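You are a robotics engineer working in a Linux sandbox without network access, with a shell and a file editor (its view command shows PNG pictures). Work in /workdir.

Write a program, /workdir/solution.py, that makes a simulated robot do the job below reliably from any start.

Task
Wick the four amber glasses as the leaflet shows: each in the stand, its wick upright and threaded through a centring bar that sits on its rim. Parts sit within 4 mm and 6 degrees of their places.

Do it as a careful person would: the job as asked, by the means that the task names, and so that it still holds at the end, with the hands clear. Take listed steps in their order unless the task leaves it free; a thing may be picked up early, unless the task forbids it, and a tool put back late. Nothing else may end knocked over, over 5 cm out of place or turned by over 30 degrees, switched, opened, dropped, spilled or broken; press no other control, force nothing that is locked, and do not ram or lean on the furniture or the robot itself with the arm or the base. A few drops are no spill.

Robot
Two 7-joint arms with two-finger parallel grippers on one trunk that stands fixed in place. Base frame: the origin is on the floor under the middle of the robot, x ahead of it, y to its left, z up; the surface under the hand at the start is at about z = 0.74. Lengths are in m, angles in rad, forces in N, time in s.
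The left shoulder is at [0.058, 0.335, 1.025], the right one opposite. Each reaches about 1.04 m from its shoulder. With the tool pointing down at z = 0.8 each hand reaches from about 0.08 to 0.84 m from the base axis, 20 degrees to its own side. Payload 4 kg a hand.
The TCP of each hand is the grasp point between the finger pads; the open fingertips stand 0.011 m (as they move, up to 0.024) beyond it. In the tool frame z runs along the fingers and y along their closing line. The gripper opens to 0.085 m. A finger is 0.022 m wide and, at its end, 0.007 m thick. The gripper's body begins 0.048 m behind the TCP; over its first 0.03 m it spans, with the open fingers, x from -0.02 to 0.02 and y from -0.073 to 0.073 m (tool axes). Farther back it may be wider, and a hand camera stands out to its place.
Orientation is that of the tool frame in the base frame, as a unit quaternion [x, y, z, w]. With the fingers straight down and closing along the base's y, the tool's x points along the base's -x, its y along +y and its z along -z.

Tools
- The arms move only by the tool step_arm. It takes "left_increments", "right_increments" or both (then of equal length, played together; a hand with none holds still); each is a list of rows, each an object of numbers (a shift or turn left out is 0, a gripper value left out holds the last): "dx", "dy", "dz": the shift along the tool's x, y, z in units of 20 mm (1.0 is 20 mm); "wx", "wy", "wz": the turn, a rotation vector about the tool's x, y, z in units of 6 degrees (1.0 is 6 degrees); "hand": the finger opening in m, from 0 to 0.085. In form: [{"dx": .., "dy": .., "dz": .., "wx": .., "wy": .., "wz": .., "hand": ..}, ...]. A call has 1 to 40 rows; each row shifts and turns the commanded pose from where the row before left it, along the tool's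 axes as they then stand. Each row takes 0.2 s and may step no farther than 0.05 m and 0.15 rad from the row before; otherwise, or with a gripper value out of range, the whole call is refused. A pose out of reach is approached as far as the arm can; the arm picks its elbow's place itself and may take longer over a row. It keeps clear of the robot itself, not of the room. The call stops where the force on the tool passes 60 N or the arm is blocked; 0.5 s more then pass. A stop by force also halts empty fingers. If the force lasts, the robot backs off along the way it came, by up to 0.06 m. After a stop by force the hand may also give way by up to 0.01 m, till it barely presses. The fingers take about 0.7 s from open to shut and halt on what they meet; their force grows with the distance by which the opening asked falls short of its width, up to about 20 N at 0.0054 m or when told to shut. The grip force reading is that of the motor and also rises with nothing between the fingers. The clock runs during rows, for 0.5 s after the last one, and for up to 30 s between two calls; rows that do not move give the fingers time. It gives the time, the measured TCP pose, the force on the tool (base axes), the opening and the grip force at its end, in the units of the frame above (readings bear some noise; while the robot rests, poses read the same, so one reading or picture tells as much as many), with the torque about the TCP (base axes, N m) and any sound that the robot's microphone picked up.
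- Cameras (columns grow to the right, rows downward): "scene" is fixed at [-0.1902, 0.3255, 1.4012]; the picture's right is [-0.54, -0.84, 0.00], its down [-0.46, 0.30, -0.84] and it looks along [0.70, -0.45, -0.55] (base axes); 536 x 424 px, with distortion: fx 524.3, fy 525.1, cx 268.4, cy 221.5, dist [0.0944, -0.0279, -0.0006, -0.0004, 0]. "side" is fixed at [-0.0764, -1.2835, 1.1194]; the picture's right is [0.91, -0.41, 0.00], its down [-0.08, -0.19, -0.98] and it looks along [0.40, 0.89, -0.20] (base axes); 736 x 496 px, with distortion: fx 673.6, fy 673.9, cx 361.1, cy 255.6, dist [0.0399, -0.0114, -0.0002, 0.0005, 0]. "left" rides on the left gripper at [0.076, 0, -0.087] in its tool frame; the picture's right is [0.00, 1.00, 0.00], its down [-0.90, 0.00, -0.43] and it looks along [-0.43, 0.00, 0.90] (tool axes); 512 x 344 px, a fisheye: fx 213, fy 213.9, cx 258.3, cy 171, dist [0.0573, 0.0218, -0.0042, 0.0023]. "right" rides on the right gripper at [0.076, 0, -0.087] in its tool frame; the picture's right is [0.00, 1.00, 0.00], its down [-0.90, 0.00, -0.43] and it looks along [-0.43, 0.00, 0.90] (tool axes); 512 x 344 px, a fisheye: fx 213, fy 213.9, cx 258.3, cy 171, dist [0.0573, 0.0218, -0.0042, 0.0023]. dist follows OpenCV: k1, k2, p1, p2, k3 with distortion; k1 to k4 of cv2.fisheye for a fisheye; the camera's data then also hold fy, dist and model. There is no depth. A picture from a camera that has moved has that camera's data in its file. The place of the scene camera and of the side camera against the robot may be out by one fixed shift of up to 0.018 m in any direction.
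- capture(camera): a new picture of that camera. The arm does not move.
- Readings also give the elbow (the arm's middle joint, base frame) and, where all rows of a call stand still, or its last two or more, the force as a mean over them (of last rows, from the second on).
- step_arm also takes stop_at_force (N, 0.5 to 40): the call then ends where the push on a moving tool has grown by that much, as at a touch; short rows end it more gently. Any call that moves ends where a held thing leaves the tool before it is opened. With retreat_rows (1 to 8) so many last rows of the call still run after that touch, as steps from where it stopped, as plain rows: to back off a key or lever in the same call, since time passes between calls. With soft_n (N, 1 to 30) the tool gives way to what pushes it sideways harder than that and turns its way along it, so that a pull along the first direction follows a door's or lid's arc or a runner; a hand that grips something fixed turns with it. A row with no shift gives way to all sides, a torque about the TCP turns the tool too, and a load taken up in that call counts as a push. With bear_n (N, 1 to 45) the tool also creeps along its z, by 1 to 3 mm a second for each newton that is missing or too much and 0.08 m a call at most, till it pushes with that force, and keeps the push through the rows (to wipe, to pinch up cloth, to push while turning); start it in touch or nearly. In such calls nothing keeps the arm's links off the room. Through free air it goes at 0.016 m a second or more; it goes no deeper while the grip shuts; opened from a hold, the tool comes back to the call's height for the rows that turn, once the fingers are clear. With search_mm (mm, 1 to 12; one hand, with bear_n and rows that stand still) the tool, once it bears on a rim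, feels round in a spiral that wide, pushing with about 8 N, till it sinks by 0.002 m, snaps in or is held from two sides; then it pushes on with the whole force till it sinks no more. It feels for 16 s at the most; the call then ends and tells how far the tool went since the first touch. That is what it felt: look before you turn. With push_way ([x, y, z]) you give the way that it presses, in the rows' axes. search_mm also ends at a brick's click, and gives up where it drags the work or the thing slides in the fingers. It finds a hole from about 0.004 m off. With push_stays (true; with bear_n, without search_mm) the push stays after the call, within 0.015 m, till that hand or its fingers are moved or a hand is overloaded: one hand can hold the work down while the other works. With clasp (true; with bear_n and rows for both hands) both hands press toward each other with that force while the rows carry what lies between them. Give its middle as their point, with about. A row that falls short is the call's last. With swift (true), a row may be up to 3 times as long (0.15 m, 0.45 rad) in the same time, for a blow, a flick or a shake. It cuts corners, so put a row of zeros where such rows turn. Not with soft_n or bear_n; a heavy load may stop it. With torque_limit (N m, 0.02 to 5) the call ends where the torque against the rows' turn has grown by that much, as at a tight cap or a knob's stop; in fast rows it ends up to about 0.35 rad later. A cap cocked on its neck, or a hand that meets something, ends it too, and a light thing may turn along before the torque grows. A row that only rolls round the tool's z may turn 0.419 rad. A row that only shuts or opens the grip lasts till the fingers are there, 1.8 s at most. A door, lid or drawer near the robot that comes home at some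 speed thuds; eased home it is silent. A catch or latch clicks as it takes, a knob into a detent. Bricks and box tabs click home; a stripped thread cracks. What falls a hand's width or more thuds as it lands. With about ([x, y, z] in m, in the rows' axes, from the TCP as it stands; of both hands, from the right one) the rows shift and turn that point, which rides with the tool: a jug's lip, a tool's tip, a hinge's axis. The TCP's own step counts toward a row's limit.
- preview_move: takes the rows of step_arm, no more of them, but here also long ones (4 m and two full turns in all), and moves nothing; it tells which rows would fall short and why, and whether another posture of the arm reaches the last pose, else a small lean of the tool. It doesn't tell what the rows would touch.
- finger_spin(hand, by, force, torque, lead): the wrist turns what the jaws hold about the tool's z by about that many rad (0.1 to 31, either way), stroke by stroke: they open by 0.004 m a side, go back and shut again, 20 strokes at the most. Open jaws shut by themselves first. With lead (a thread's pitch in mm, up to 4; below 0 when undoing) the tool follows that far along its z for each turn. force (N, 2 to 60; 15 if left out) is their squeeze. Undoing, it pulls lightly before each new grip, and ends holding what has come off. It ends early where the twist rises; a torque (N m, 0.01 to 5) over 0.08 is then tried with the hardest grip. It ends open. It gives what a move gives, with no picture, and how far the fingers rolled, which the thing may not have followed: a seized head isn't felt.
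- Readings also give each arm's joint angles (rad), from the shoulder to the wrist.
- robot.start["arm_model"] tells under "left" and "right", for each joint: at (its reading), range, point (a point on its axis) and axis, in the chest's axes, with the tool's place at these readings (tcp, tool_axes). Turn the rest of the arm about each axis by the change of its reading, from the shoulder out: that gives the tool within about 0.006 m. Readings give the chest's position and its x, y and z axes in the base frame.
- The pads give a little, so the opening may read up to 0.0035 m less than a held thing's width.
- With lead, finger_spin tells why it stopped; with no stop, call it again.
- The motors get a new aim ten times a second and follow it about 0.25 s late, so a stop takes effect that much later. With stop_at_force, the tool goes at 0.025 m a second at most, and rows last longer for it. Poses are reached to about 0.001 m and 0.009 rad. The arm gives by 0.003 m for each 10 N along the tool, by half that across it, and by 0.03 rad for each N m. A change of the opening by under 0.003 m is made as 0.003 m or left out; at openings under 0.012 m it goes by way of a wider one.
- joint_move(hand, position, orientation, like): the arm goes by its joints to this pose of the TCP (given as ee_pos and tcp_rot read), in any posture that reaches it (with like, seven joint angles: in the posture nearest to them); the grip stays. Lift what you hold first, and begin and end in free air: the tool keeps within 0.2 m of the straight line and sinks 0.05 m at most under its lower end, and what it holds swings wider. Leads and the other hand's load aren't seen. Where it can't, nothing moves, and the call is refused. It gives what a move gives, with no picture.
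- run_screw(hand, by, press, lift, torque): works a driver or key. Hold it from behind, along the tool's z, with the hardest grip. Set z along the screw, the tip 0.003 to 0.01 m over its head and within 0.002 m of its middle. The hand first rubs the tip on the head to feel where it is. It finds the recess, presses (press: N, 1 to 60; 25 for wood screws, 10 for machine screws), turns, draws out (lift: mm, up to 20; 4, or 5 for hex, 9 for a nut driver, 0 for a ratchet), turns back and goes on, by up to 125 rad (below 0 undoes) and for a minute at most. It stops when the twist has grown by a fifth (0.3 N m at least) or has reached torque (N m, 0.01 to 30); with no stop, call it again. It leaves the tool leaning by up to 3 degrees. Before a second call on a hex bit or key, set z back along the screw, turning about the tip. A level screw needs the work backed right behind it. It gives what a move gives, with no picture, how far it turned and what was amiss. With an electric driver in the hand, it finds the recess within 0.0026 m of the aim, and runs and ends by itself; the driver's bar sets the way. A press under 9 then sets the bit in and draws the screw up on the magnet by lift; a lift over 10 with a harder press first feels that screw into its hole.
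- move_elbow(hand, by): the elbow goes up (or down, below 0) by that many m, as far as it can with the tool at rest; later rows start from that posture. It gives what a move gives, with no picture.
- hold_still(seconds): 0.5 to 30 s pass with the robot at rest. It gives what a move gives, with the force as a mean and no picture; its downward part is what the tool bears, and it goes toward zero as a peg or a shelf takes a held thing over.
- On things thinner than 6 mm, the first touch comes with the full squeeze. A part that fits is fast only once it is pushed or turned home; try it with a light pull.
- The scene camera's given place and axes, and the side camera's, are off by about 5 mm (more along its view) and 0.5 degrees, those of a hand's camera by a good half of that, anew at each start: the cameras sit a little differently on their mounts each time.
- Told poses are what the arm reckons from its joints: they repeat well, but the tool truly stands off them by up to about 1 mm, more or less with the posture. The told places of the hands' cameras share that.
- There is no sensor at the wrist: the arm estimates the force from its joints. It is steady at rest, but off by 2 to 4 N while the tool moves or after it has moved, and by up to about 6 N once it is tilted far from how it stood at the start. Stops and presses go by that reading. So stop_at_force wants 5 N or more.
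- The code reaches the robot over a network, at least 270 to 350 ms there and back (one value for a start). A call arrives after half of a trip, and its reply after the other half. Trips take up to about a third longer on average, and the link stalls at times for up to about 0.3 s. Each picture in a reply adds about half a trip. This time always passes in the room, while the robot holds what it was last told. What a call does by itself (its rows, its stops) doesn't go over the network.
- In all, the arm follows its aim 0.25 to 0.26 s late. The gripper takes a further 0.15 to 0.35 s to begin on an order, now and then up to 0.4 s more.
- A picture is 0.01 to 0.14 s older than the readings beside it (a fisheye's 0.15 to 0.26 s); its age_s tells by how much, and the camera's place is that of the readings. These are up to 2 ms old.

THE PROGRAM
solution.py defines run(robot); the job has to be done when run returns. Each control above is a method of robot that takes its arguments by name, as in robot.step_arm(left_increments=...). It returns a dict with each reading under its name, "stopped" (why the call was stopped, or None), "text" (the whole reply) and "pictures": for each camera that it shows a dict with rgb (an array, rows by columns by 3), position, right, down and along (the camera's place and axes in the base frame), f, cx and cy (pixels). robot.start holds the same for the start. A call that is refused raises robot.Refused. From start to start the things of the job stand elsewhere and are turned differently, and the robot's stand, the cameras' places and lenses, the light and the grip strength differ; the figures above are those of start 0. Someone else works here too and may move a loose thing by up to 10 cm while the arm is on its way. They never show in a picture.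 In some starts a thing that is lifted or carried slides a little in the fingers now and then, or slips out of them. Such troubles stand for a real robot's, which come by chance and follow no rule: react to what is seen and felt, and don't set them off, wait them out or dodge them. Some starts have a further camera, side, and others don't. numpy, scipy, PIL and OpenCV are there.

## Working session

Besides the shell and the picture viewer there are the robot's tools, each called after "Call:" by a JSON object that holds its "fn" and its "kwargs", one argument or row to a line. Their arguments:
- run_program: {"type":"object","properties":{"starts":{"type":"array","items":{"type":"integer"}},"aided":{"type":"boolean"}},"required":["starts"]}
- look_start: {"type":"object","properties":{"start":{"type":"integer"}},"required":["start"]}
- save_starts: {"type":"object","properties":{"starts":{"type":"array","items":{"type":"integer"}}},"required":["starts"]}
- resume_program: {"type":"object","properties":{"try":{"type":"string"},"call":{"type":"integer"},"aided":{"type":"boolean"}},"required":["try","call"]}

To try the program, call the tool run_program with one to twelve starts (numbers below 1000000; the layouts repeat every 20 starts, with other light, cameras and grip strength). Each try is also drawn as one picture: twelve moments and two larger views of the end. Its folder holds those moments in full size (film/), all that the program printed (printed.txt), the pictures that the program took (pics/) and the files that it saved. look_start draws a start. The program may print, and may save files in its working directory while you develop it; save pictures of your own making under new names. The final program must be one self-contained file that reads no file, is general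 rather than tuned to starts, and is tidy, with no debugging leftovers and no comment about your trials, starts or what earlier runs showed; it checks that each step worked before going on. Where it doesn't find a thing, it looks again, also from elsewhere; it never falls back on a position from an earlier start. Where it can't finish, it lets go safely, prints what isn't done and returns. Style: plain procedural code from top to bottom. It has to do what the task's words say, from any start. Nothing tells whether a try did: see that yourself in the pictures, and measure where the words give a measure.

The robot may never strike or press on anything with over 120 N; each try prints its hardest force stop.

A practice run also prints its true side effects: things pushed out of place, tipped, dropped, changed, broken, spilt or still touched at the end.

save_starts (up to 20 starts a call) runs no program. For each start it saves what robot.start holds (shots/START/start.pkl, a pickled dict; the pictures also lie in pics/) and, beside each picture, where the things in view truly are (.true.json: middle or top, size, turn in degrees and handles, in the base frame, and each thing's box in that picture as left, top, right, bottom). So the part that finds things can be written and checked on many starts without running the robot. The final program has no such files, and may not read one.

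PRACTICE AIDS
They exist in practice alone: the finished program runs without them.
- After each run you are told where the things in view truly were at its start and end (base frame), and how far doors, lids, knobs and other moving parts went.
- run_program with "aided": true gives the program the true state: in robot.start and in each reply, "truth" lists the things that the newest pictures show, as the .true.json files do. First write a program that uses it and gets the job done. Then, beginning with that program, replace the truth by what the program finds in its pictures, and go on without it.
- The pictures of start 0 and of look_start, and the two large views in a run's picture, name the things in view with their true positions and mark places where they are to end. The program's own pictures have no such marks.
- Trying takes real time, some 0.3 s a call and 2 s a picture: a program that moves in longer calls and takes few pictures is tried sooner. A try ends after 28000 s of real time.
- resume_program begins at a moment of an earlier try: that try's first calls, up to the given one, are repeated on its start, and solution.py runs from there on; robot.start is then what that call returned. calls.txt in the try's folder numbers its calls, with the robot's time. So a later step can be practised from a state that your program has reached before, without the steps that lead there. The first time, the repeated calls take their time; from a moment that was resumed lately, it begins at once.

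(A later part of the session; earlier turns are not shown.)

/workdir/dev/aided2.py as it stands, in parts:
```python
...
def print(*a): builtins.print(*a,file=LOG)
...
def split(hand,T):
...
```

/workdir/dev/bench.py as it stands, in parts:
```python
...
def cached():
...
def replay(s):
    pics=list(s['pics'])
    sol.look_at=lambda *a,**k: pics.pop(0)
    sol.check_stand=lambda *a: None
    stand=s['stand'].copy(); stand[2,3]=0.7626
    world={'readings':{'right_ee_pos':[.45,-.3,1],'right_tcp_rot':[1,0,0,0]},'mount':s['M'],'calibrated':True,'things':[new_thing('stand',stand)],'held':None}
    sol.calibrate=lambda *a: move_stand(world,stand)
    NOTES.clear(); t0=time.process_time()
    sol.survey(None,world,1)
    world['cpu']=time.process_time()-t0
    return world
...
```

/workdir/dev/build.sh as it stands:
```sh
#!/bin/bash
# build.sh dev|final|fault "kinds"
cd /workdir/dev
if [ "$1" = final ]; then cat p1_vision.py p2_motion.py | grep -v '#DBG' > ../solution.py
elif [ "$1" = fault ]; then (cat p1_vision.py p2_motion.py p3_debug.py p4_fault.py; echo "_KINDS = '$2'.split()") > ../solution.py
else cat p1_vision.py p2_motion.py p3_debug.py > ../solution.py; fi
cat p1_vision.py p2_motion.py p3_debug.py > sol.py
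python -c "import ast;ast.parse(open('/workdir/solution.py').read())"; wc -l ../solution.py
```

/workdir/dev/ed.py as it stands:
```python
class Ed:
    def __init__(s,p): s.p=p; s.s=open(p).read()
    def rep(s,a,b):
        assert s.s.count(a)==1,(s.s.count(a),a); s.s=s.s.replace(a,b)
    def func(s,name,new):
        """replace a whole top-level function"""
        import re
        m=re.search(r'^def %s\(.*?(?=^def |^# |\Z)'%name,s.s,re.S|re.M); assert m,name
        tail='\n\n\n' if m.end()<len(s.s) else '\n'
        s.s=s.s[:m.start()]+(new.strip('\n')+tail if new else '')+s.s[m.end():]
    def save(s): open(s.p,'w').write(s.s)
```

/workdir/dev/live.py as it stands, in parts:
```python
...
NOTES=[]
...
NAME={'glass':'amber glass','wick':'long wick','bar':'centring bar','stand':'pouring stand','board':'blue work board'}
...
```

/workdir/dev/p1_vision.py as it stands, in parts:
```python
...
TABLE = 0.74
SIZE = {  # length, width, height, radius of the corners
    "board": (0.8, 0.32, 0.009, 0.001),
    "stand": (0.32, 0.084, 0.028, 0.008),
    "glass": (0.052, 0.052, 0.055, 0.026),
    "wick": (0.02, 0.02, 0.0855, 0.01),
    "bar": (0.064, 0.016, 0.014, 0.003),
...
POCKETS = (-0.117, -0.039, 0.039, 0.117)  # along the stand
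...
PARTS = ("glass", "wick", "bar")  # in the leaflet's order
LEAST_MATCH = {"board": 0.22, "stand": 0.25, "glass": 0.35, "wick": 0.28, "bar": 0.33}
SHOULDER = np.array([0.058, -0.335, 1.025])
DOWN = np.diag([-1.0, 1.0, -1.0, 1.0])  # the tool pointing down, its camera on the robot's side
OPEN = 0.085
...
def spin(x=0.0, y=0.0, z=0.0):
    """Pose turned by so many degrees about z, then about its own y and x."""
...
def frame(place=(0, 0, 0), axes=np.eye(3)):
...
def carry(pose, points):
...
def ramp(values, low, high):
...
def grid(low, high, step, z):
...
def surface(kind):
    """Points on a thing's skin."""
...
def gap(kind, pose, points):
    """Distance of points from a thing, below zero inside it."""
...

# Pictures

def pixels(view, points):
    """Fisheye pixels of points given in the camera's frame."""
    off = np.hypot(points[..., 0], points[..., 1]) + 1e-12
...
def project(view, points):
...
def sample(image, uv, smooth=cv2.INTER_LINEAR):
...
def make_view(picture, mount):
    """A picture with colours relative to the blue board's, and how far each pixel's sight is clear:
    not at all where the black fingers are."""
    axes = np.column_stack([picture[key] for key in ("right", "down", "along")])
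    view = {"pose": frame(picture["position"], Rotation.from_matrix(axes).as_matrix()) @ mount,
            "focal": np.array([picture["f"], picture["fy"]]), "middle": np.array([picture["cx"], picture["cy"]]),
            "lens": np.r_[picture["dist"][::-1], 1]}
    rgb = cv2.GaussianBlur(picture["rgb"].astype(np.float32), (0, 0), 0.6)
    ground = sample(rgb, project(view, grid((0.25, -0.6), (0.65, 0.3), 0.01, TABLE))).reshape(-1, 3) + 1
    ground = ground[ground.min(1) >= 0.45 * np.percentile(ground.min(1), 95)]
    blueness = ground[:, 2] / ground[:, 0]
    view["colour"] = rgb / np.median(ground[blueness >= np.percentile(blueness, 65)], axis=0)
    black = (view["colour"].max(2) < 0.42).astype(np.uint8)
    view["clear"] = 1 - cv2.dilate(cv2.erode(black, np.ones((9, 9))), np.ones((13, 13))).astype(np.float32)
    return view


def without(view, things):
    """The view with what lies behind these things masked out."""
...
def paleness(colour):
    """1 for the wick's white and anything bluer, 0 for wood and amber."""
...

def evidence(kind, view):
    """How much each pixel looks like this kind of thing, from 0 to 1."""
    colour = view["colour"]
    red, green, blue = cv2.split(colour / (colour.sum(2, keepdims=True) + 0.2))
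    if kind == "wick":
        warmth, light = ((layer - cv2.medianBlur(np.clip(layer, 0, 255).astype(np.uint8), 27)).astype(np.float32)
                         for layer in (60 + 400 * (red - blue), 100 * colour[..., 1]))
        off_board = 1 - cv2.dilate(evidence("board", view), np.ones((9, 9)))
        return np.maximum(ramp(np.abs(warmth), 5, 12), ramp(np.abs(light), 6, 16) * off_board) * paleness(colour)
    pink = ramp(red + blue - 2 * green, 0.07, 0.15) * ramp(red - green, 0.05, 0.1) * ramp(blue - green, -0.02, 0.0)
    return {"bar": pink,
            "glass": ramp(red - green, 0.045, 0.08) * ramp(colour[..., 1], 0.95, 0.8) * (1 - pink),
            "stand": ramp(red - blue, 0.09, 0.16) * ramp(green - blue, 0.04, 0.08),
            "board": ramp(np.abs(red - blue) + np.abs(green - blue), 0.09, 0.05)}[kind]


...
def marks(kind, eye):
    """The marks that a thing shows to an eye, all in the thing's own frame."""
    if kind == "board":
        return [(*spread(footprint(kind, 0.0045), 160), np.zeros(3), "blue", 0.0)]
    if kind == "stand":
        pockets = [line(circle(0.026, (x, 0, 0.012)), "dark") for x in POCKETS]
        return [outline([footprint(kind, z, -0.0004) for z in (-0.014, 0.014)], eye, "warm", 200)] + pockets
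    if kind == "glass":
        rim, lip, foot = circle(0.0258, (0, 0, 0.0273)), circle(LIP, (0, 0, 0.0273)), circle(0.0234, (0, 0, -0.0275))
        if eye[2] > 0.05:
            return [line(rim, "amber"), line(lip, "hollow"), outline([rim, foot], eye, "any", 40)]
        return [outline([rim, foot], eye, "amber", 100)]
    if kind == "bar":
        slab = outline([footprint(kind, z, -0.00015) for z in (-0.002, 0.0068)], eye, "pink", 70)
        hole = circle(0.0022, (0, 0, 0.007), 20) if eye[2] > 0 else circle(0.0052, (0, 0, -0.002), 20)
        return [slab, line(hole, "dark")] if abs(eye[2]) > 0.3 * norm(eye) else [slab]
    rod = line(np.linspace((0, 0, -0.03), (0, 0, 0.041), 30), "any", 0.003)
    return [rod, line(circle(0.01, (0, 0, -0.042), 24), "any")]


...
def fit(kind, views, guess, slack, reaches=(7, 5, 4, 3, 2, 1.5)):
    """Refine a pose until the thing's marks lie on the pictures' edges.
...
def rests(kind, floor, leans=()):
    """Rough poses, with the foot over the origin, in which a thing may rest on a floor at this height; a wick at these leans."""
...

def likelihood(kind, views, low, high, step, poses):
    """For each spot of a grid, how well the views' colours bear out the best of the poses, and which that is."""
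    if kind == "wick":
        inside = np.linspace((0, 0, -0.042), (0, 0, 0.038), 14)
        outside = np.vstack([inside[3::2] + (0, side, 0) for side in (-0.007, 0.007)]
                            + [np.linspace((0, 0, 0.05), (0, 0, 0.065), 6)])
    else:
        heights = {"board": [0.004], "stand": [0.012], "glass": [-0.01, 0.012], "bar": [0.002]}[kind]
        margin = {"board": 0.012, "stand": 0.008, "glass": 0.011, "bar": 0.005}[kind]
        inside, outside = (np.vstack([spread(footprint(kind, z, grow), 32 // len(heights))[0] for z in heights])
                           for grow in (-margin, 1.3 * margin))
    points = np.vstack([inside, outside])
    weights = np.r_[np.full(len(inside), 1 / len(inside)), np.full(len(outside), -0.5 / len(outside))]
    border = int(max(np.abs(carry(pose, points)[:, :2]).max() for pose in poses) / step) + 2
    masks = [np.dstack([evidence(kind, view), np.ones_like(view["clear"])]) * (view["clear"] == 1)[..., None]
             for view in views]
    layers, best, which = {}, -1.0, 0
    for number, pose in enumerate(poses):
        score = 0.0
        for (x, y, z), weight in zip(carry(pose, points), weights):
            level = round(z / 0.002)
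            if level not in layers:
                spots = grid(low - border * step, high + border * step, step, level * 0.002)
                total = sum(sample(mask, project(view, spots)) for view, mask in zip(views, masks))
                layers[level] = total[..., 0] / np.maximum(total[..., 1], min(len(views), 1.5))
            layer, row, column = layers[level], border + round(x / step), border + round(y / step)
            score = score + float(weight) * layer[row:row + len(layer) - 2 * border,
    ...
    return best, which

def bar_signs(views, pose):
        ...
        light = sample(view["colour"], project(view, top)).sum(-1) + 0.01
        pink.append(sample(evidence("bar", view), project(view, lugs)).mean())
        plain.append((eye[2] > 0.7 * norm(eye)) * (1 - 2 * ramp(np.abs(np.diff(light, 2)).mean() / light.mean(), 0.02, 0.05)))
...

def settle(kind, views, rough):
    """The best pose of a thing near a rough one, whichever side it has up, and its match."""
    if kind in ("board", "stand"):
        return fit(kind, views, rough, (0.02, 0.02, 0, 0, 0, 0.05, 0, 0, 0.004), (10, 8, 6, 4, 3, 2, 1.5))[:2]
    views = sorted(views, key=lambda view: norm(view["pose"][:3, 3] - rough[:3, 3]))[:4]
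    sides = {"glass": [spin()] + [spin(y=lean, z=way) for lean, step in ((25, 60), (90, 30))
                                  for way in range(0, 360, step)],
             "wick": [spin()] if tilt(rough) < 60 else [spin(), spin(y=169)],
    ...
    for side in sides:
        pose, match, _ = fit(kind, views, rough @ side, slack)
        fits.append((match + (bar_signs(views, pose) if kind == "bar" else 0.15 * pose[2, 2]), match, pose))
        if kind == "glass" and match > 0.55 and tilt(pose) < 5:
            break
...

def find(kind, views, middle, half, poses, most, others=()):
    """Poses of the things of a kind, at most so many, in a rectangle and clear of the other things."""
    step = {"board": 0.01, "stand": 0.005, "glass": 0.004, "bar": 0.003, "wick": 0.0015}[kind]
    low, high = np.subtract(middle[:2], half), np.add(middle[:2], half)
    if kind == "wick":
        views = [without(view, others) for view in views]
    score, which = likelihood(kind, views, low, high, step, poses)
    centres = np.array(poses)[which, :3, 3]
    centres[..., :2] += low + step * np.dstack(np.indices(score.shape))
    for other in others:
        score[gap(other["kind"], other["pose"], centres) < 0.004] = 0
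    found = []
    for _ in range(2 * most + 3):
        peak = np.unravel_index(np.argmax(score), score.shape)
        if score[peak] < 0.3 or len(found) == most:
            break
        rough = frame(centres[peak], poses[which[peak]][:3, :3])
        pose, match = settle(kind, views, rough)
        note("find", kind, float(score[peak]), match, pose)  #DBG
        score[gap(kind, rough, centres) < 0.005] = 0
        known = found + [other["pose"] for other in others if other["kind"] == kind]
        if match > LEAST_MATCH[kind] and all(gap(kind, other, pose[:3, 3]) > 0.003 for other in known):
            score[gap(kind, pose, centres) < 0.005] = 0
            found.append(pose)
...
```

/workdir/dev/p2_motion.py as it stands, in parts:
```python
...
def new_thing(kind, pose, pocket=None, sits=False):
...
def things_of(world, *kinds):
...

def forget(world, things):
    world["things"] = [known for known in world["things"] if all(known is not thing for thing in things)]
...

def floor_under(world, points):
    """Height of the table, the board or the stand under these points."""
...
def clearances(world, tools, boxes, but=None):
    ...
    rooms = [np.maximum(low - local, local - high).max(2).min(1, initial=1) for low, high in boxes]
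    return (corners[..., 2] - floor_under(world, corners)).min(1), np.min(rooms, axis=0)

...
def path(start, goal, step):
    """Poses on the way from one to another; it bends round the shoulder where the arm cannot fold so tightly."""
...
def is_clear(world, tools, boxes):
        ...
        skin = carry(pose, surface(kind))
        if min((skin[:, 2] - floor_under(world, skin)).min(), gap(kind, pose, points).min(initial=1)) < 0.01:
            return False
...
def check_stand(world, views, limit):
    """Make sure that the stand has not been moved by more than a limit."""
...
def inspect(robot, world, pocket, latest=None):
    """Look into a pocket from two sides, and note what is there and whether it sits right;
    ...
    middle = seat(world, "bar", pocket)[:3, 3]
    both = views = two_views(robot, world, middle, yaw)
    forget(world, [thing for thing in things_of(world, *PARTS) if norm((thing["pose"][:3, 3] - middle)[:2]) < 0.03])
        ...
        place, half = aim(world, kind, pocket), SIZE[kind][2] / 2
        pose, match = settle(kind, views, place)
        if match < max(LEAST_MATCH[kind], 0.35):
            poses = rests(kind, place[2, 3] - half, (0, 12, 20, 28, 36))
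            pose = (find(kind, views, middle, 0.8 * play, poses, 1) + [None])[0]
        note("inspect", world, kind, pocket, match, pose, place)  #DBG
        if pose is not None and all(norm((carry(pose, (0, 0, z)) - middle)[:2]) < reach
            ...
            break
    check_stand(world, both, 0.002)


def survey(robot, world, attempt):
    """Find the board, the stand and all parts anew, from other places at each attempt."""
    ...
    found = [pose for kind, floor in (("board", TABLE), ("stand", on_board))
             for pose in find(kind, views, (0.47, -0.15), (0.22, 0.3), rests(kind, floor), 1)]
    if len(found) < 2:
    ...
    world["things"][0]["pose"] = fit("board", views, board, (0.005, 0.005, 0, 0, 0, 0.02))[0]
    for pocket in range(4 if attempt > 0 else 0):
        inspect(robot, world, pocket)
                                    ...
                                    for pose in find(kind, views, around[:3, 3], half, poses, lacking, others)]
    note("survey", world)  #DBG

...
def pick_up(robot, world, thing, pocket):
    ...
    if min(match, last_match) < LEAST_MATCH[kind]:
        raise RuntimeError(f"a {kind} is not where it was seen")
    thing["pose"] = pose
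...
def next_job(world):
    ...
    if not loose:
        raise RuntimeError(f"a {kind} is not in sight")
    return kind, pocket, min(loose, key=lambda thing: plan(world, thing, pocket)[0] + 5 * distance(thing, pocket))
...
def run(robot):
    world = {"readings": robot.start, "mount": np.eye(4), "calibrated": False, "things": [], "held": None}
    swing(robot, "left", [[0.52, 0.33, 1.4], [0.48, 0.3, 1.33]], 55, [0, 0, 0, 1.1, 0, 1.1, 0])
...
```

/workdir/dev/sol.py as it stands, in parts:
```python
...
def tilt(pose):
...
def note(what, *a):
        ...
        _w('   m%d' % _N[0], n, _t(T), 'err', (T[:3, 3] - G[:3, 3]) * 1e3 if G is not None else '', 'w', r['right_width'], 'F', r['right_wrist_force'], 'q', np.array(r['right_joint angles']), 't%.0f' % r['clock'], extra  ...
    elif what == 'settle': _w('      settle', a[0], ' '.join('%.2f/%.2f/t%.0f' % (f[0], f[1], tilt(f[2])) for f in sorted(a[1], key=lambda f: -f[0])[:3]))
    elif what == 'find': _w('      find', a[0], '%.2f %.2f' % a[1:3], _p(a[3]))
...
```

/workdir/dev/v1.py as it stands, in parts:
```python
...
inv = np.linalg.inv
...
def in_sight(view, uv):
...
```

```bash
cd /workdir/dev; cp p1_vision.py p1_v15.py; cp p2_motion.py p2_v15.py; cat > /tmp/e.py <<'E'
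import sys; sys.path.insert(0,'/workdir/dev')
from ed import Ed
e=Ed('/workdir/dev/p1_vision.py')
e.rep('''            "glass": ramp(red - green, 0.045, 0.08) * ramp(colour[..., 1], 0.95, 0.8) * (1 - pink),''',
'''            "glass": ramp(red - green, 0.045, 0.08) * ramp(colour[..., 1], 0.95, 0.8) * (1 - pink) * not_wood,''')
e.rep('''    return {"bar": pink,''','''    not_wood = ramp(red * blue / (green ** 2 + 1e-6), 0.95, 1.01)
    return {"bar": pink,''')
e.rep('''        if eye[2] > 0.05:
''','''        if eye[2] > 0.5 * norm(eye):
''')
e.rep('''    views = sorted(views, key=lambda view: norm(view["pose"][:3, 3] - rough[:3, 3]))[:4]
    sides = {"glass": [spin()] + [spin(y=lean, z=way) for lean, step in ((25, 60), (90, 30))
                                  for way in range(0, 360, step)],''',
'''    views = sorted(views, key=lambda view: norm((view["pose"] - rough)[:3, 3]) - in_sight(view, kind, rough))[:4]
    sides = {"glass": [spin(y=lean, z=way) for lean, step in ((0, 360), (25, 60), (55, 30), (88, 30), (180, 360))
                       for way in range(0, 360, step)],''')
e.rep('''def settle(''','''def in_sight(view, kind, pose):
    """The share of a thing that a view shows."""
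    points = carry(pose, surface(kind))
    return np.mean(sample(view["clear"], project(view, points), cv2.INTER_NEAREST) > norm(points - view["pose"][:3, 3], axis=1))


def settle(''')
e.func('find','''def find(kind, views, middle, half, poses, most, others=()):
    """Poses and matches of the things of a kind, at most so many, in a rectangle and clear of the other things."""
    step = {"board": 0.01, "stand": 0.005, "glass": 0.004, "bar": 0.003, "wick": 0.0015}[kind]
    low, high = np.subtract(middle[:2], half), np.add(middle[:2], half)
    score, which = likelihood(kind, views, low, high, step, poses)
    centres = np.array(poses)[which, :3, 3]
    centres[..., :2] += low + step * np.dstack(np.indices(score.shape))
    for other in others:
        score[gap(other["kind"], other["pose"], centres) < 0] = 0
    found = []
    for _ in range(2 * most + 4):
        peak = np.unravel_index(np.argmax(score), score.shape)
        if score[peak] < 0.3 or sum(match > SURE_MATCH for _, match in found) == most:
            break
        rough = frame(centres[peak], poses[which[peak]][:3, :3])
        pose, match = settle(kind, views, rough)
        note("find", kind, float(score[peak]), match, pose)  #DBG
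        score[gap(kind, rough, centres) < 0.005] = 0
        if match > SURE_MATCH:
            score[gap(kind, pose, centres) < 0.005] = 0
        found = likeliest(kind, found + [(pose, match)], most, others)
    return found
''')
e.rep('''def find(''','''def likeliest(kind, sightings, most, others):
    """The best of some poses with their matches, at most so many, that lie neither in each other nor in other things."""
    kept = []
    for pose, match in sorted(sightings, key=lambda sighting: -sighting[1]):
        bodies = [(kind, known, 0.003) for known, _ in kept]
        bodies += [(other["kind"], other["pose"], 0.003 if other["kind"] == kind else 0) for other in others]
        if match > LEAST_MATCH[kind] and all(gap(body, at, pose[:3, 3]) > room for body, at, room in bodies):
            kept.append((pose, match))
    return kept[:most]


def find(''')
e.rep('''SHOULDER =''','''SURE_MATCH = 0.5
SHOULDER =''')
e.save()
e=Ed('/workdir/dev/p2_motion.py')
e.rep('''            pose = (find(kind, views, middle, 0.8 * play, poses, 1) + [None])[0]
''','''            pose, match = (find(kind, views, middle, 0.8 * play, poses, 1) + [(None, 0)])[0]
''')
e.rep('''    check_stand(world, both, 0.002)
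''','''    check_stand(world, both, 0.002)
    return both
''')
e.rep('''             for pose in find(kind, views, (0.47''','''             for pose, _ in find(kind, views, (0.47''')
i=e.s.index('    for pocket in range(4 if attempt > 0 else 0):'); j=e.s.index('    note("survey", world)')
e.s=e.s[:i]+'''    close = [view for pocket in range(4 if attempt > 0 else 0) for view in inspect(robot, world, pocket)]
    for kind in ("glass", "bar", "wick"):
        find_loose(world, kind, views, close)
'''+e.s[j:]
e.rep('''def survey(''','''def find_loose(world, kind, wide, close):
    """Find the parts of a kind that are in no pocket: on the board or, if need be, on the stand or the table."""
    board, stand = (things_of(world, name)[0]["pose"][:3, 3] for name in ("board", "stand"))
    on_board = TABLE + SIZE["board"][2]
    on_stand = on_board + SIZE["stand"][2]
    zones = [(wide, board, (0.15, 0.39) if kind == "wick" else (0.185, 0.52), [(on_board, (0, 96))]),
             (close or wide, stand, (0.09, 0.2), [(on_stand, (0, 96, 104)), (on_stand + 0.043, (90,)),
                                                 (on_board, (0, 68, 78, 96, 106, 116)), (TABLE, (110, 120))]),
             (wide, board, (0.185, 0.5), [(TABLE, (0, 96))])]
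    others, lacking, found = things_of(world, "stand", *PARTS), 4 - len(things_of(world, kind)), []
    for views, middle, half, floors in zones:
        if sum(match > SURE_MATCH for _, match in found) >= lacking:
            break
        if kind == "wick":
            views = [without(view, things_of(world, *PARTS) + [other for other in others if views is wide and other["kind"] == "stand"]) for view in views]
        poses = [pose for floor, leans in floors for pose in rests(kind, floor, leans)]
        found = likeliest(kind, found + find(kind, views, middle, half, poses, lacking, others), lacking, others)
    world["things"] += [new_thing(kind, pose) for pose, _ in found]


def survey(''')
e.save()
E
python /tmp/e.py; ./build.sh dev; export OMP_NUM_THREADS=1 OPENBLAS_NUM_THREADS=1; time python bench.py 140:221 140:259 142:75 142:123 143:145 143:198 143:365 143:395 144:38 144:87 144:214 144:248 145:108 145:152 145:423 145:586 147:38 147:167 147:235 147:265 148:38 148:301 149:74 150:108 150:235 151:201 151:271
```

```text
1108 ../solution.py
142:75 8s  MISS glass [-68 399 777] t0; FALSE glass [10 116 777] t61 p3
143:145 16s  MISS glass [-123 -278 777] t180; FALSE glass [-10 118 778] t61 p3; MISS wick [-35 -290 792] t0; FALSE wick [-144 -273 783] t12 pNone; OFF bar [102 -321 752] t15: 4mm t56
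143:198 7s  MISS glass [-107 -256 777] t180; FALSE glass [10 117 776] t61 p3
143:365 7s  MISS glass [-145 119 777] t180; FALSE glass [10 117 777] t61 p3
143:395 28s  OFF glass [-145 119 777] t180: 7mm t3; OFF wick [-35 -290 792] t0: 8mm t4
144:38 9s  MISS glass [36 388 777] t0; MISS glass [-18 -89 805] t0; FALSE glass [-11 39 777] t61 p2; FALSE glass [10 118 778] t61 p3
144:87 17s  MISS glass [7 -202 774] t88; FALSE glass [-10 117 779] t60 p3; MISS wick [36 -214 792] t0; FALSE wick [-16 -177 791] t7 pNone
144:248 16s  MISS glass [7 -202 774] t88; FALSE glass [-10 38 777] t61 p2
145:108 8s  MISS glass [-5 369 777] t0; FALSE glass [10 117 777] t63 p3
145:586 2s  OFF bar [-77 -92 757] t90: 3mm t57
147:38 10s  MISS glass [-14 -96 805] t0; FALSE glass [-10 118 778] t61 p3
147:167 15s  MISS wick [3 5 820] t0; FALSE wick [-9 14 792] t8 pNone
148:38 8s  MISS glass [-25 -81 805] t0; FALSE glass [10 116 775] t62 p3
151:201 16s  MISS wick [35 -290 792] t0; FALSE wick [123 73 745] t93 pNone
13 of 27 clean
real	2m59.051s
user	5m32.803s
sys	0m10.959s
```

```bash
cd /workdir/dev; cat > /tmp/e.py <<'E'
import sys; sys.path.insert(0,'/workdir/dev')
from ed import Ed
e=Ed('/workdir/dev/p1_vision.py')
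e.rep('''

# Pictures
''','''

def height_over(things, points):
    """Height of points over the table, or over the board or the stand with its pockets among these things."""
    floor = np.full(points.shape[:-1], TABLE)
    for thing in things:
        if thing["kind"] not in PARTS:
            local = carry(inv(thing["pose"]), points) * (1, 1, 0)
            top = thing["pose"][2, 3] + SIZE[thing["kind"]][2] / 2
            if thing["kind"] == "stand":
                top = top - 0.012 * (norm(local[..., None, :2] - [(x, 0) for x in POCKETS], axis=-1).min(-1) < 0.028)
            floor = np.maximum(floor, top * (gap(thing["kind"], np.eye(4), local) < 0.001))
    return points[..., 2] - floor


# Pictures
''')
e.rep('''np.ones((13, 13))).astype(np.float32)
    return view''','''np.ones((13, 13))).astype(np.float32)
    view["evidence"] = evidence(view["colour"])
    return view''')
e.func('evidence','''def evidence(colour):
    """For each kind of thing, how much each pixel looks like it, from 0 to 1."""
    red, green, blue = cv2.split(colour / (colour.sum(2, keepdims=True) + 0.2))
    board = ramp(np.abs(red - blue) + np.abs(green - blue), 0.09, 0.05)
    pink = ramp(red + blue - 2 * green, 0.07, 0.15) * ramp(red - green, 0.05, 0.1) * ramp(blue - green, -0.02, 0.0)
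    brown = ramp(red - green, 0.045, 0.08) * ramp(colour[..., 1], 0.95, 0.8) * (1 - pink)
    warmth, light = ((layer - cv2.medianBlur(np.clip(layer, 0, 255).astype(np.uint8), 27)).astype(np.float32)
                     for layer in (60 + 400 * (red - blue), 100 * colour[..., 1]))
    thin = np.maximum(ramp(np.abs(warmth), 5, 12), ramp(np.abs(light), 6, 16) * (1 - cv2.dilate(board, np.ones((9, 9)))))
    return {"board": board,
            "stand": ramp(red - blue, 0.09, 0.16) * ramp(green - blue, 0.04, 0.08),
            "glass": brown * ramp(red * blue / (green ** 2 + 1e-6), 0.95, 1.01),
            "wick": thin * paleness(colour),
            "bar": pink}
''')
e.rep('np.dstack([evidence(kind, view), ','np.dstack([view["evidence"][kind], ')
e.rep('sample(evidence("bar", view), ','sample(view["evidence"]["bar"], ')
e.rep('''def settle(kind, views, rough):
    """The best pose of a thing near a rough one, whichever side it has up, and its match."""''','''def credit(kind, views, pose, others):
    """How far to believe a part's pose, from 0 to 1: it must not be sunk into what it lies on, and a glass must be amber."""
    skin = carry(pose, surface(kind))
    sound = ramp(np.percentile(height_over(others, skin), 5), -0.012, -0.003)
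    if kind != "glass":
        return sound
    inside = (skin + pose[:3, 3]) / 2
    return sound * ramp(max(sample(view["evidence"][kind], project(view, inside)).mean() for view in views), 0.2, 0.4)


def settle(kind, views, rough, others):
    """The best pose of a thing near a rough one, whichever side it has up, and its match."""''')
e.rep('''        pose, match, _ = fit(kind, views, rough @ side, slack)
''','''        pose, match, _ = fit(kind, views, rough @ side, slack)
        match *= credit(kind, views, pose, others)
''')
e.rep('pose, match = settle(kind, views, rough)','pose, match = settle(kind, views, rough, others)')
e.rep('''        score[gap(other["kind"], other["pose"], centres) < 0] = 0''','''        score[gap(other["kind"], other["pose"], centres) < 0] = 0''')
e.save()
e=Ed('/workdir/dev/p2_motion.py')
e.func('floor_under','')
e.rep('(corners[..., 2] - floor_under(world, corners)).min(1)','height_over(world["things"], corners).min(1)')
e.rep('(skin[:, 2] - floor_under(world, skin)).min()','height_over(world["things"], skin).min()')
e.rep('settle(kind, views, place)','settle(kind, views, place, ground)')
e.rep('find(kind, views, middle, 0.8 * play, poses, 1)','find(kind, views, middle, 0.8 * play, poses, 1, ground)')
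e.rep('''    both = views = two_views''','''    ground = things_of(world, "stand")
    both = views = two_views''')
e.rep('settle(kind, views, rough)','settle(kind, views, rough, world["things"])')
e.rep('''others, lacking, found = things_of(world, "stand", *PARTS), 4''','''others, lacking, found = world["things"], 4''')
e.save()
E
python /tmp/e.py; ./build.sh dev; export OMP_NUM_THREADS=1 OPENBLAS_NUM_THREADS=1; time python bench.py 142:75 143:145 143:198 143:365 143:395 144:38 144:87 144:248 145:108 147:38 147:167 148:38 151:201 150:108
```

```text
1123 ../solution.py
143:145 26s  MISS glass [-123 -278 777] t180; MISS wick [-35 -290 792] t0; FALSE wick [-143 -267 791] t10 pNone; OFF bar [102 -321 752] t15: 4mm t56
143:395 26s  MISS glass [-145 119 777] t180; MISS wick [-35 -290 792] t0; OFF bar [102 -321 752] t15: 4mm t56
144:87 16s  MISS wick [36 -214 792] t0; FALSE wick [0 -172 792] t11 pNone
144:248 16s  MISS wick [36 -214 792] t0; FALSE wick [-5 -172 792] t5 pNone
147:167 15s  MISS wick [3 5 820] t0
151:201 20s  MISS wick [35 -290 792] t0; FALSE wick [123 73 745] t93 pNone
8 of 14 clean
real	1m58.287s
user	3m37.886s
sys	0m7.418s
```

```bash
cd /workdir/dev; cat > t_one.py <<'E'
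from bench import *
S={'%s:%d'%(s['run'][-3:],s['n']):s for s in cached()}
for a in sys.argv[1:]:
    name,kind=a.split('/'); s=S[name]; w=replay(s); O=s['stand'][:3,3]*[1,1,0]
    last=max(i for i,n in enumerate(NOTES) if n[0]=='inspect')
    print(name,' '.join('%s t%d'%(np.round((t['centre']-O)*1e3).astype(int),t['tilt']) for t in s['T'] if t['name']==NAME[kind]))
    print('  ','; '.join('%.2f/%.2f %s t%.0f'%(n[2],n[3],np.round((n[4][:3,3]-O)*1e3).astype(int),tilt(n[4])) for n in NOTES[last:] if n[0]=='find' and n[1]==kind).replace('  ',' ').replace('  ',' '))
E
python t_one.py 143:145/glass 143:395/wick 144:248/wick 147:167/wick 151:201/wick; python t_ev.py wick 143:395/-35,-290,792 151:201/35,-290,792 144:248/36,-214,792
```

```text
143:145 [ -1  38 793] t0 [-123 -278  777] t180 [   0 -116  793] t0 [  0 -40 793] t0
   0.89/0.35 [-124 -271 779] t65; 0.46/0.14 [-122 -246 791] t30; 0.44/0.13 [-120 -303 792] t20; 0.58/0.00 [ -9 -167 760] t4; 0.48/0.17 [ 5 -96 840] t54; 0.45/0.10 [ 15 -55 850] t5; 0.45/0.11 [ -4 -78 811] t2; 0.42/0.18 [ 5 -21 845] t46; 0.41/0.22 [ 3 23 853] t64; 0.90/0.35 [-124 -271 779] t65; 0.46/0.17 [-116 -262 775] t80; 0.43/0.14 [-121 -309 782] t13; 0.31/0.00 [ 11 -159 758] t11
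143:395 [  35 -215  792] t0 [  35 -290  792] t0 [ -35 -215  792] t0 [ -35 -290  792] t0
   0.86/0.20 [ -32 -291 792] t5; 0.81/0.51 [ -35 -214 792] t1; 0.72/0.35 [ 35 -214 791] t1; 0.67/0.52 [ 36 -289 791] t1; 0.63/0.15 [-126 109 791] t7; 0.61/0.19 [ -10 -210 753] t93; 0.58/0.22 [-166 127 792] t3; 0.56/0.07 [ 92 72 756] t92; 0.55/0.10 [-130 135 792] t7; 0.54/0.22 [ -34 -247 755] t94; 0.53/0.05 [ 83 119 754] t95; 0.51/0.05 [ 82 0 751] t94; 0.70/0.08 [ -34 -123 781] t95; 0.68/0.01 [ -38 -156 764] t74; 0.62/0.00 [ 39 -197 771] t66; 0.59/0.19 [ 31 -240 777] t71; 0.55/0.10 [ 28 -79 830] t91; 0.54/0.01 [ -36 -184 762] t85; 0.54/0.09 [ 31 -117 788] t86; 0.53/0.00 [ 38 -188 753] t92; 0.52/0.10 [-121 107 765] t74; 0.51/0.00 [-37 -83 755] t96; 0.51/0.04 [-121 130 762] t73; 0.50/0.17 [ -37 -223 786] t99; 0.81/0.17 [ -34 -292 784] t4; 0.72/0.21 [ 36 -290 784] t4; 0.72/0.15 [ 37 -216 784] t4; 0.70/0.20 [ -35 -214 785] t3; 0.64/0.05 [-127 106 783] t5; 0.57/0.10 [-166 126 783] t3; 0.53/0.04 [-177 -402 747] t97; 0.50/0.04 [-129 130 783] t7; 0.48/0.11 [ 130 -393 745] t96; 0.47/0.03 [-164 140 782] t6; 0.46/0.06 [-219 391 783] t3; 0.46/0.17 [ 26 -532 744] t94
144:248 [  36 -214  792] t0 [  36 -289  792] t0 [ -13 -264  755] t96 [ -34 -289  792] t0
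   0.89/0.83 [ -15 -264 756] t95; 0.73/0.56 [ 36 -288 791] t1; 0.69/0.63 [ -34 -289 792] t1; 0.63/0.00 [ -17 -171 792] t3; 0.53/0.08 [ 17 -162 754] t96; 0.52/0.20 [ 60 -308 758] t98; 0.51/0.37 [ -5 -172 792] t5; 0.50/0.11 [ -91 -393 760] t90; 0.48/0.12 [ 88 -358 754] t92; 0.47/0.21 [-215 390 792] t1; 0.44/0.00 [ 11 -170 792] t2; 0.44/0.08 [ 69 141 754] t95; 0.69/0.00 [ -43 -160 764] t74; 0.64/0.10 [ 35 -160 780] t93; 0.61/0.32 [ 29 -179 824] t89; 0.61/0.05 [ 2 -168 755] t97; 0.60/0.20 [ -2 -160 774] t128; 0.60/0.01 [ 39 -187 760] t83; 0.58/0.27 [ 37 -217 767] t75; 0.58/0.20 [ -18 -241 786] t86; 0.58/0.06 [ -35 -115 781] t93; 0.55/0.14 [ 29 -87 826] t105; 0.52/0.19 [ 46 -88 780] t94; 0.49/0.24 [ 37 -241 775] t66; 0.73/0.22 [ 37 -288 783] t0; 0.71/0.15 [ -34 -289 782] t1; 0.64/0.00 [ -17 -171 783] t3; 0.52/0.00 [ 10 -170 783] t3; 0.50/0.08 [-283 -28 749] t101; 0.48/0.04 [111 192 744] t93; 0.48/0.08 [-100 -404 754] t91; 0.48/0.18 [159 263 748] t98; 0.47/0.08 [-217 391 783] t3; 0.46/0.05 [-287 -85 749] t101; 0.46/0.09 [-286 -136 745] t98; 0.44/0.00 [ 17 -171 783] t2
147:167 [  3   5 820] t0 [  35 -290  792] t0 [  0 117 814] t0 [ -35 -290  792] t0
   0.71/0.62 [ -35 -290 791] t0; 0.68/0.44 [ 36 -290 791] t0; 0.52/0.04 [ -83 -389 754] t95; 0.50/0.14 [ 35 -317 757] t98; 0.45/0.17 [ -45 -317 756] t98; 0.43/0.09 [ 86 -360 753] t92; 0.42/0.10 [-247 -196 756] t98; 0.42/0.12 [-256 -141 757] t93; 0.40/0.07 [-239 -61 754] t95; 0.39/0.03 [-236 54 750] t92; 0.75/0.05 [ -35 -117 781] t92; 0.68/0.00 [ -37 -154 755] t63; 0.67/0.00 [ 4 6 791] t5; 0.61/0.06 [ 37 -124 778] t87; 0.58/0.06 [ -1 164 770] t80; 0.56/0.11 [ 29 -69 829] t90; 0.55/0.00 [ 41 -159 758] t67; 0.54/0.20 [-31 -68 782] t94; 0.53/0.12 [ 32 -77 789] t90; 0.50/0.00 [ -9 14 792] t8; 0.73/0.51 [ -35 -290 788] t1; 0.67/0.19 [ 36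 -292 785] t3; 0.67/0.02 [-257 9 746] t96; 0.55/0.06 [-271 -133 743] t93; 0.55/0.05 [-109 -402 747] t97; 0.54/0.06 [-251 41 745] t96; 0.54/0.05 [-285 -284 744] t94; 0.52/0.06 [-279 -211 742] t92; 0.52/0.03 [-255 61 739] t92; 0.52/0.06 [-251 -40 745] t96
151:201 [ -1 115 814] t0 [  35 -290  792] t0 [-37  29 780] t99 [ -35 -290  792] t0
   0.73/0.49 [ 35 -287 792] t2; 0.71/0.60 [ -34 -290 792] t0; 0.58/0.22 [ 41 -320 757] t93; 0.56/0.07 [-216 -23 753] t90; 0.54/0.16 [-214 -359 755] t92; 0.46/0.12 [ 40 -267 755] t97; 0.44/0.18 [-214 -36 792] t1; 0.43/0.15 [-211 -333 792] t4; 0.41/0.17 [ 40 -307 792] t2; 0.41/0.06 [-237 355 757] t99; 0.73/0.70 [-37 28 782] t99; 0.66/0.01 [ -45 -164 763] t72; 0.65/0.05 [ -34 -118 780] t92; 0.64/0.48 [-43 36 772] t68; 0.58/0.17 [ 43 -159 767] t74; 0.57/0.15 [ 27 -58 825] t90; 0.55/0.12 [ 31 -79 787] t87; 0.52/0.21 [-24 -25 780] t93; 0.49/0.09 [-46 71 774] t67; 0.48/0.09 [ 1 -158 783] t94; 0.66/0.21 [ -34 -290 785] t1; 0.65/0.66 [123 73 745] t93; 0.65/0.16 [ 36 -290 784] t5; 0.59/0.48 [117 123 744] t92; 0.49/0.11 [ 39 -301 782] t1; 0.48/0.08 [-262 241 744] t94; 0.47/0.03 [ 18 -396 783] t1; 0.46/0.06 [-230 371 746] t95; 0.46/0.08 [-263 367 744] t93; 0.45/0.09 [ 77 -403 782] t4Traceback (most recent call last):
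  File "/workdir/dev/t_ev.py", line 10, in <module>
    e=evidence(kind,v)
TypeError: evidence() takes 1 positional argument but 2 were given
```

View /workdir/v/a.png

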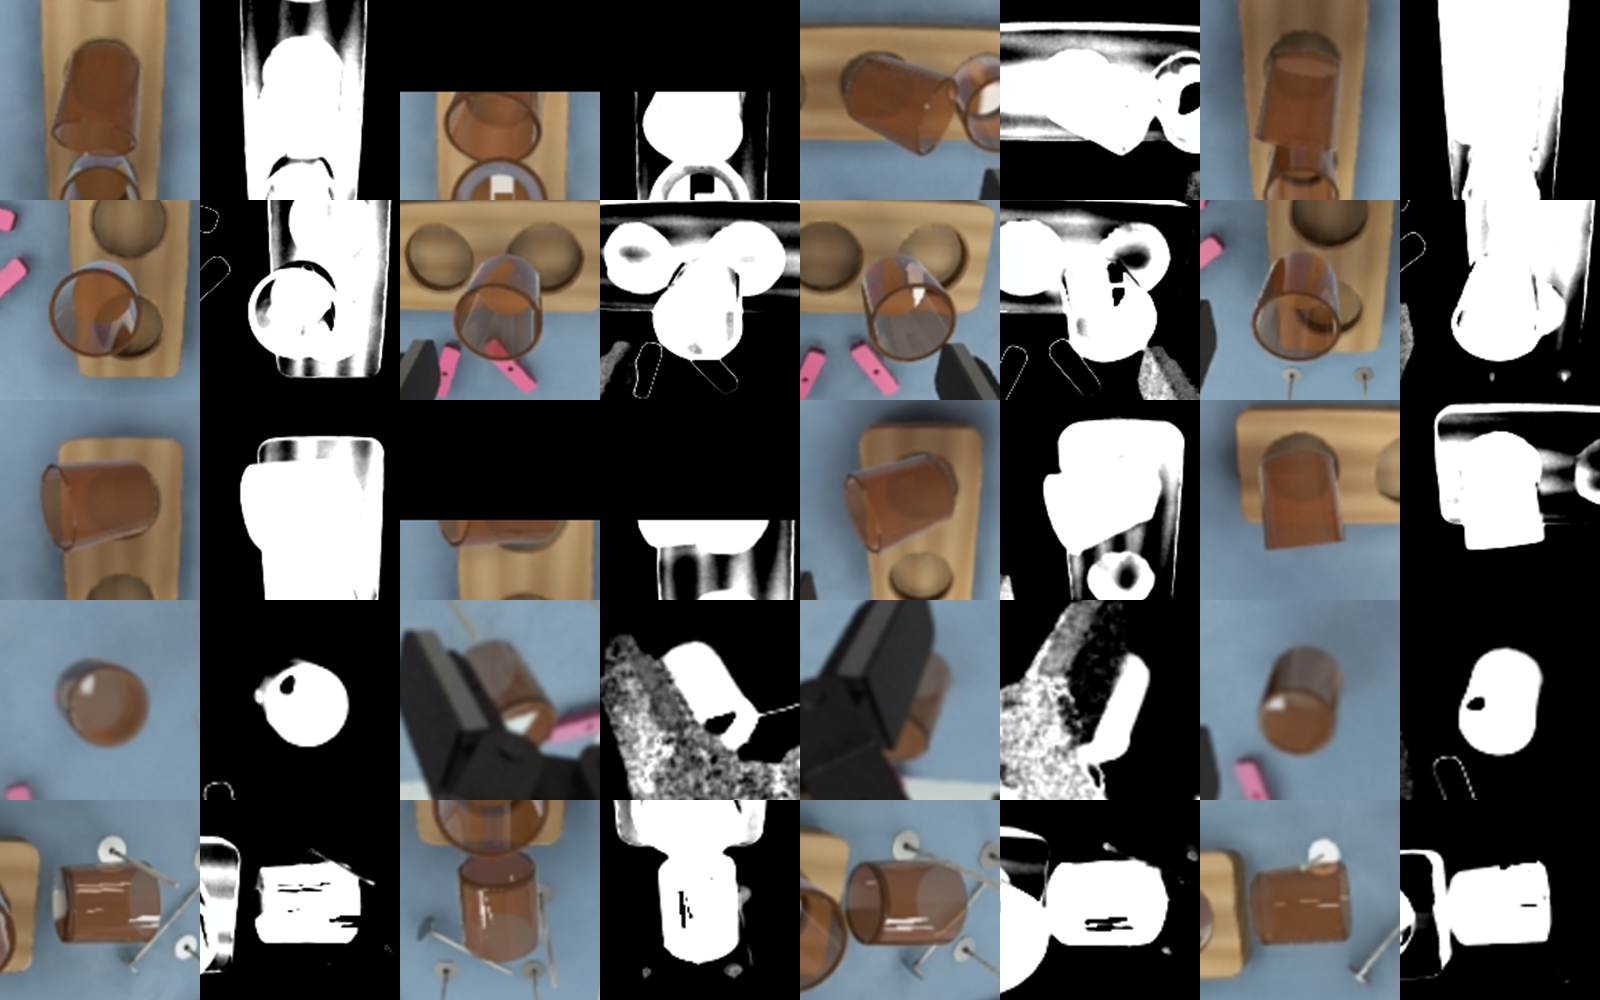

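```bash
cd /workdir/dev; sed -i "s/e=evidence(kind,v)/e=v['evidence'][kind]/" t_ev.py; cat > /tmp/e.py <<'E'
import sys; sys.path.insert(0,'/workdir/dev')
from ed import Ed
e=Ed('/workdir/dev/p1_vision.py')
e.rep('''LEAST_MATCH = {"board": 0.22, "stand": 0.25, "glass": 0.35, "wick": 0.28, "bar": 0.33}
SURE_MATCH = 0.5
''','''LEAST_MATCH = {"stand": 0.25, "glass": 0.35, "wick": 0.28, "bar": 0.33}  # the share of a thing's edges that must be met
POSSIBLE, SURE = 0.45, 0.6  # merits of a sighting
''')
e.rep('def likelihood(kind, views, low, high, step, poses):','def likelihood(kind, views, low, high, step, poses, others):')
e.rep('''                layers[level] = total[..., 0] / np.maximum(total[..., 1], min(len(views), 1.5))
''','''                votes = total[..., 0] / np.maximum(total[..., 1], min(len(views), 1.5))
                layers[level] = votes * (spots[..., 2] > floor - 0.005)
''')
e.rep('''    layers, best, which = {}, -1.0, 0
''','''    floor = -height_over(others, grid(low - border * step, high + border * step, step, 0))
    layers, best, which = {}, -1.0, 0
''')
e.rep('likelihood(kind, views, low, high, step, poses)\n','likelihood(kind, views, low, high, step, poses, others)\n')
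e.func('credit','''def credit(kind, views, pose, others):
    """How far to believe a part's pose, from 0 to 1: it must not be sunk into what it lies on,
    a glass must be amber, and a lying wick must have an end, unlike the edge of something long."""
    def looks(points):
        return [np.mean(sample(view["evidence"][kind] * (view["clear"] == 1), project(view, carry(pose, points))))
                for view in views]

    sound = ramp(np.percentile(height_over(others, carry(pose, surface(kind))), 5), -0.012, -0.003)
    if kind == "glass":
        return sound * ramp(max(looks(surface(kind) / 2)), 0.2, 0.4)
    if kind == "wick" and tilt(pose) > 60:
        return sound * ramp(max(np.mean(looks(np.linspace((0, 0, 0.05), (0, 0, 0.07), 8) * end)) for end in (1, -1)), 0.7, 0.3)
    return sound
''')
e.rep('- in_sight(view, kind, rough))','- 0.3 * in_sight(view, kind, rough))')
e.func('likeliest','''def likeliest(kind, sightings, most, others):
    """The best of some poses with their merits, at most so many, that lie neither in each other nor in other things."""
    kept = []
    for pose, merit in sorted(sightings, key=lambda sighting: -sighting[1]):
        bodies = [(kind, known) for known, _ in kept] + [(other["kind"], other["pose"]) for other in others]
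        if merit > POSSIBLE and all(gap(body, at, pose[:3, 3]) > 0.003 * (body == kind) for body, at in bodies):
            kept.append((pose, merit))
    return kept[:most]
''')
e.rep('"""Poses and matches of the things','"""Poses and merits of the things')
e.rep('range(2 * most + 4)','range(2 * most + (10 if kind == "wick" else 3))')
e.rep('sum(match > SURE_MATCH for _, match in found) == most','sum(merit > SURE for _, merit in found) == most')
e.rep('''        score[gap(kind, rough, centres) < 0.005] = 0
        if match > SURE_MATCH:
            score[gap(kind, pose, centres) < 0.005] = 0
        found = likeliest(kind, found + [(pose, match)], most, others)''','''        merit = (score[peak] + match) / 2
        score[gap(kind, rough, centres) < 0.005] = 0
        if merit > SURE:
            score[gap(kind, pose, centres) < 0.005] = 0
        found = likeliest(kind, found + [(pose, merit)], most, others)''')
e.save()
e=Ed('/workdir/dev/p2_motion.py')
e.rep('sum(match > SURE_MATCH for _, match in found)','sum(merit > SURE for _, merit in found)')
e.rep('''    others, lacking, found = world["things"], 4 - len(things_of(world, kind)), []
''','''    others, lacking, found = world["things"] + phantoms(world, kind), 4 - len(things_of(world, kind)), []
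''')
e.rep('''            views = [without(view, things_of(world, *PARTS) + [other for other in others if views is wide and other["kind"] == "stand"]) for view in views]
''','''            screens = things_of(world, *PARTS) + (things_of(world, "stand") if middle is board else [])
            views = [without(view, screens) for view in views]
''')
e.rep('poses, 1, ground)','poses, 1, ground + phantoms(world, kind))')
e.rep('''def forget(''','''def phantoms(world, kind):
    """Sightings that a close look did not bear out."""
    return [thing for thing in world["phantoms"] if thing["kind"] == kind]


def forget(''')
e.rep('''        raise RuntimeError(f"a {kind} is not where it was seen")''','''        world["phantoms"].append(thing)
        raise RuntimeError(f"a {kind} is not where it was seen")''')
e.rep('''        raise RuntimeError(f"a {kind} is not in sight")''','''        world["phantoms"] = []
        raise RuntimeError(f"a {kind} is not in sight")''')
e.rep('"things": [], "held": None}','"things": [], "phantoms": [], "held": None}')
e.save()
E
python /tmp/e.py; sed -i "s/'held':None}/'held':None,'phantoms':[]}/" bench.py; ./build.sh dev; export OMP_NUM_THREADS=1 OPENBLAS_NUM_THREADS=1; time python bench.py
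```

```text
1138 ../solution.py
140:90 18s  OFF bar [-126 -364 756] t0: 4mm t175
142:123 8s  OFF glass [-2 24 798] t51: 17mm t2; OFF bar [-176 -330 756] t0: 4mm t171
143:145 22s  OFF glass [-123 -278 777] t180: 8mm t65; OFF bar [102 -321 752] t15: 4mm t56
143:228 20s  OFF glass [-107 -256 777] t180: 6mm t2
143:281 19s  OFF glass [-125 -281 777] t180: 5mm t13; OFF bar [102 -321 752] t15: 3mm t164
143:395 27s  OFF glass [-145 119 777] t180: 7mm t3; OFF bar [102 -321 752] t15: 4mm t56
144:87 18s  MISS wick [36 -214 792] t0
144:248 20s  MISS wick [36 -214 792] t0; FALSE wick [29 -179 824] t89 pNone
145:586 31s  MISS wick [0 118 814] t1; FALSE wick [45 -7 780] t95 pNone
147:167 15s  MISS wick [3 5 820] t0
149:126 8s  OFF glass [1 39 793] t0: 7mm t21
59 of 70 clean
real	6m18.532s
user	12m22.316s
sys	0m4.667s
```

```bash
cd /workdir/dev; cat > /tmp/a.py <<'E'
import sys; sys.path.insert(0,'/workdir/dev')
from bench import *
S={'%s:%d'%(s['run'][-3:],s['n']):s for s in cached()}
for name,kind,pocket in (('142:123','glass',2),('149:126','glass',2),('145:586','wick',3)):
    s=S[name]; w=replay(s); O=s['stand'][:3,3]*[1,1,0]
    i=[i for i,n in enumerate(NOTES) if n[0]=='inspect' and n[2]==kind and n[3]==pocket]
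    print(name,i,[(np.round((t['centre']-O)*1e3).astype(int),t['tilt']) for t in s['T'] if abs(t['centre'][1]-O[1]-POCKETS[pocket])<.03 and abs(t['centre'][0]-O[0])<.03])
    if not i: continue
    for n in NOTES[max(i[0]-5,0):i[0]+1]:
        if n[0]=='settle' and n[1]==kind: print('  ',' '.join('%.2f/%.2f/t%.0f'%(f[0],f[1],tilt(f[2])) for f in sorted(n[2],key=lambda f:-f[0])[:6]), 'first %.2f'%n[2][0][1])
        if n[0]=='find' and n[1]==kind: print('   find %.2f %.2f'%n[2:4])
E
python /tmp/a.py; python t_one.py 147:167/wick | cut -c1-900;  python t_ev.py glass 142:123/-2,24,798 149:126/1,39,793; cp ../v/a.png ../v/b.png;  python t_ev.py wick 145:586/0,118,814; python -c "
from PIL import Image; import numpy as np
Image.fromarray(np.vstack([np.array(Image.open('/workdir/v/%s.png'%n)) for n in 'ba'])).save('/workdir/v/a.png')"
```

```text
142:123 [45] [(array([ -2,  24, 798]), 51)]
   0.36/0.21/t11 0.31/0.16/t2 0.27/0.13/t21 0.26/0.17/t52 0.25/0.11/t17 0.23/0.17/t63 first 0.16
   0.31/0.16/t2 0.29/0.28/t89 0.26/0.26/t90 0.26/0.12/t25 0.25/0.25/t90 0.25/0.10/t18 first 0.16
   find 0.79 0.16
149:126 [41] [(array([  1,  39, 793]), 0)]
   0.56/0.42/t21 0.49/0.34/t1 0.47/0.32/t1 0.47/0.32/t1 0.47/0.32/t1 0.44/0.29/t20 first 0.32
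145:586 [] [(array([  0, 118, 814]), 1), (array([  0, 117, 793]), 0), (array([  0, 119, 822]), 0)]
147:167 [  3   5 820] t0 [  35 -290  792] t0 [  0 117 814] t0 [ -35 -290  792] t0
   0.71/0.62 [ -35 -290 791] t0; 0.68/0.44 [ 36 -290 791] t0; 0.52/0.04 [ -83 -389 754] t95; 0.50/0.14 [ 35 -317 757] t98; 0.45/0.17 [ -45 -317 756] t98; 0.43/0.09 [ 86 -360 753] t92; 0.42/0.10 [-247 -196 756] t98; 0.42/0.12 [-256 -141 757] t93; 0.40/0.07 [-239 -61 754] t95; 0.39/0.04 [-236 54 751] t92; 0.38/0.22 [ -30 -320 757] t93; 0.37/0.11 [-257 -213 755] t95; 0.37/0.06 [-172 -392 758] t99; 0.37/0.22 [ 2 -289 752] t94; 0.36/0.13 [-223 -178 755] t95; 0.36/0.13 [-234 -360 753] t94; 0.75/0.05 [ -35 -117 781] t92; 0.66/0.23 [ 9 7 819] t6; 0.61/0.08 [ 41 -118 780] t97; 0.58/0.00 [ -42 -167 762] t72; 0.58/0.05 [ 1 166 763] t86; 0.56/0.08 [ 41 -67 781] t96; 0.56/0.11 [ 29 -69 829] t90; 0.54/0.15 [-30 -68 782] t94; 0.52/0.25 [ -3 7 820] t5; 0.51/0.04 [ 7 162 782] t95; 0.51/0.33 [ -2 -146 780] t97; 0.51/0.00 [ -44 -116 754] t81; 0.49/0.12 [ 43 -165 767] t75; 0.48/0.29 [ 8 -7 820] t9; 0.48/0.1
```

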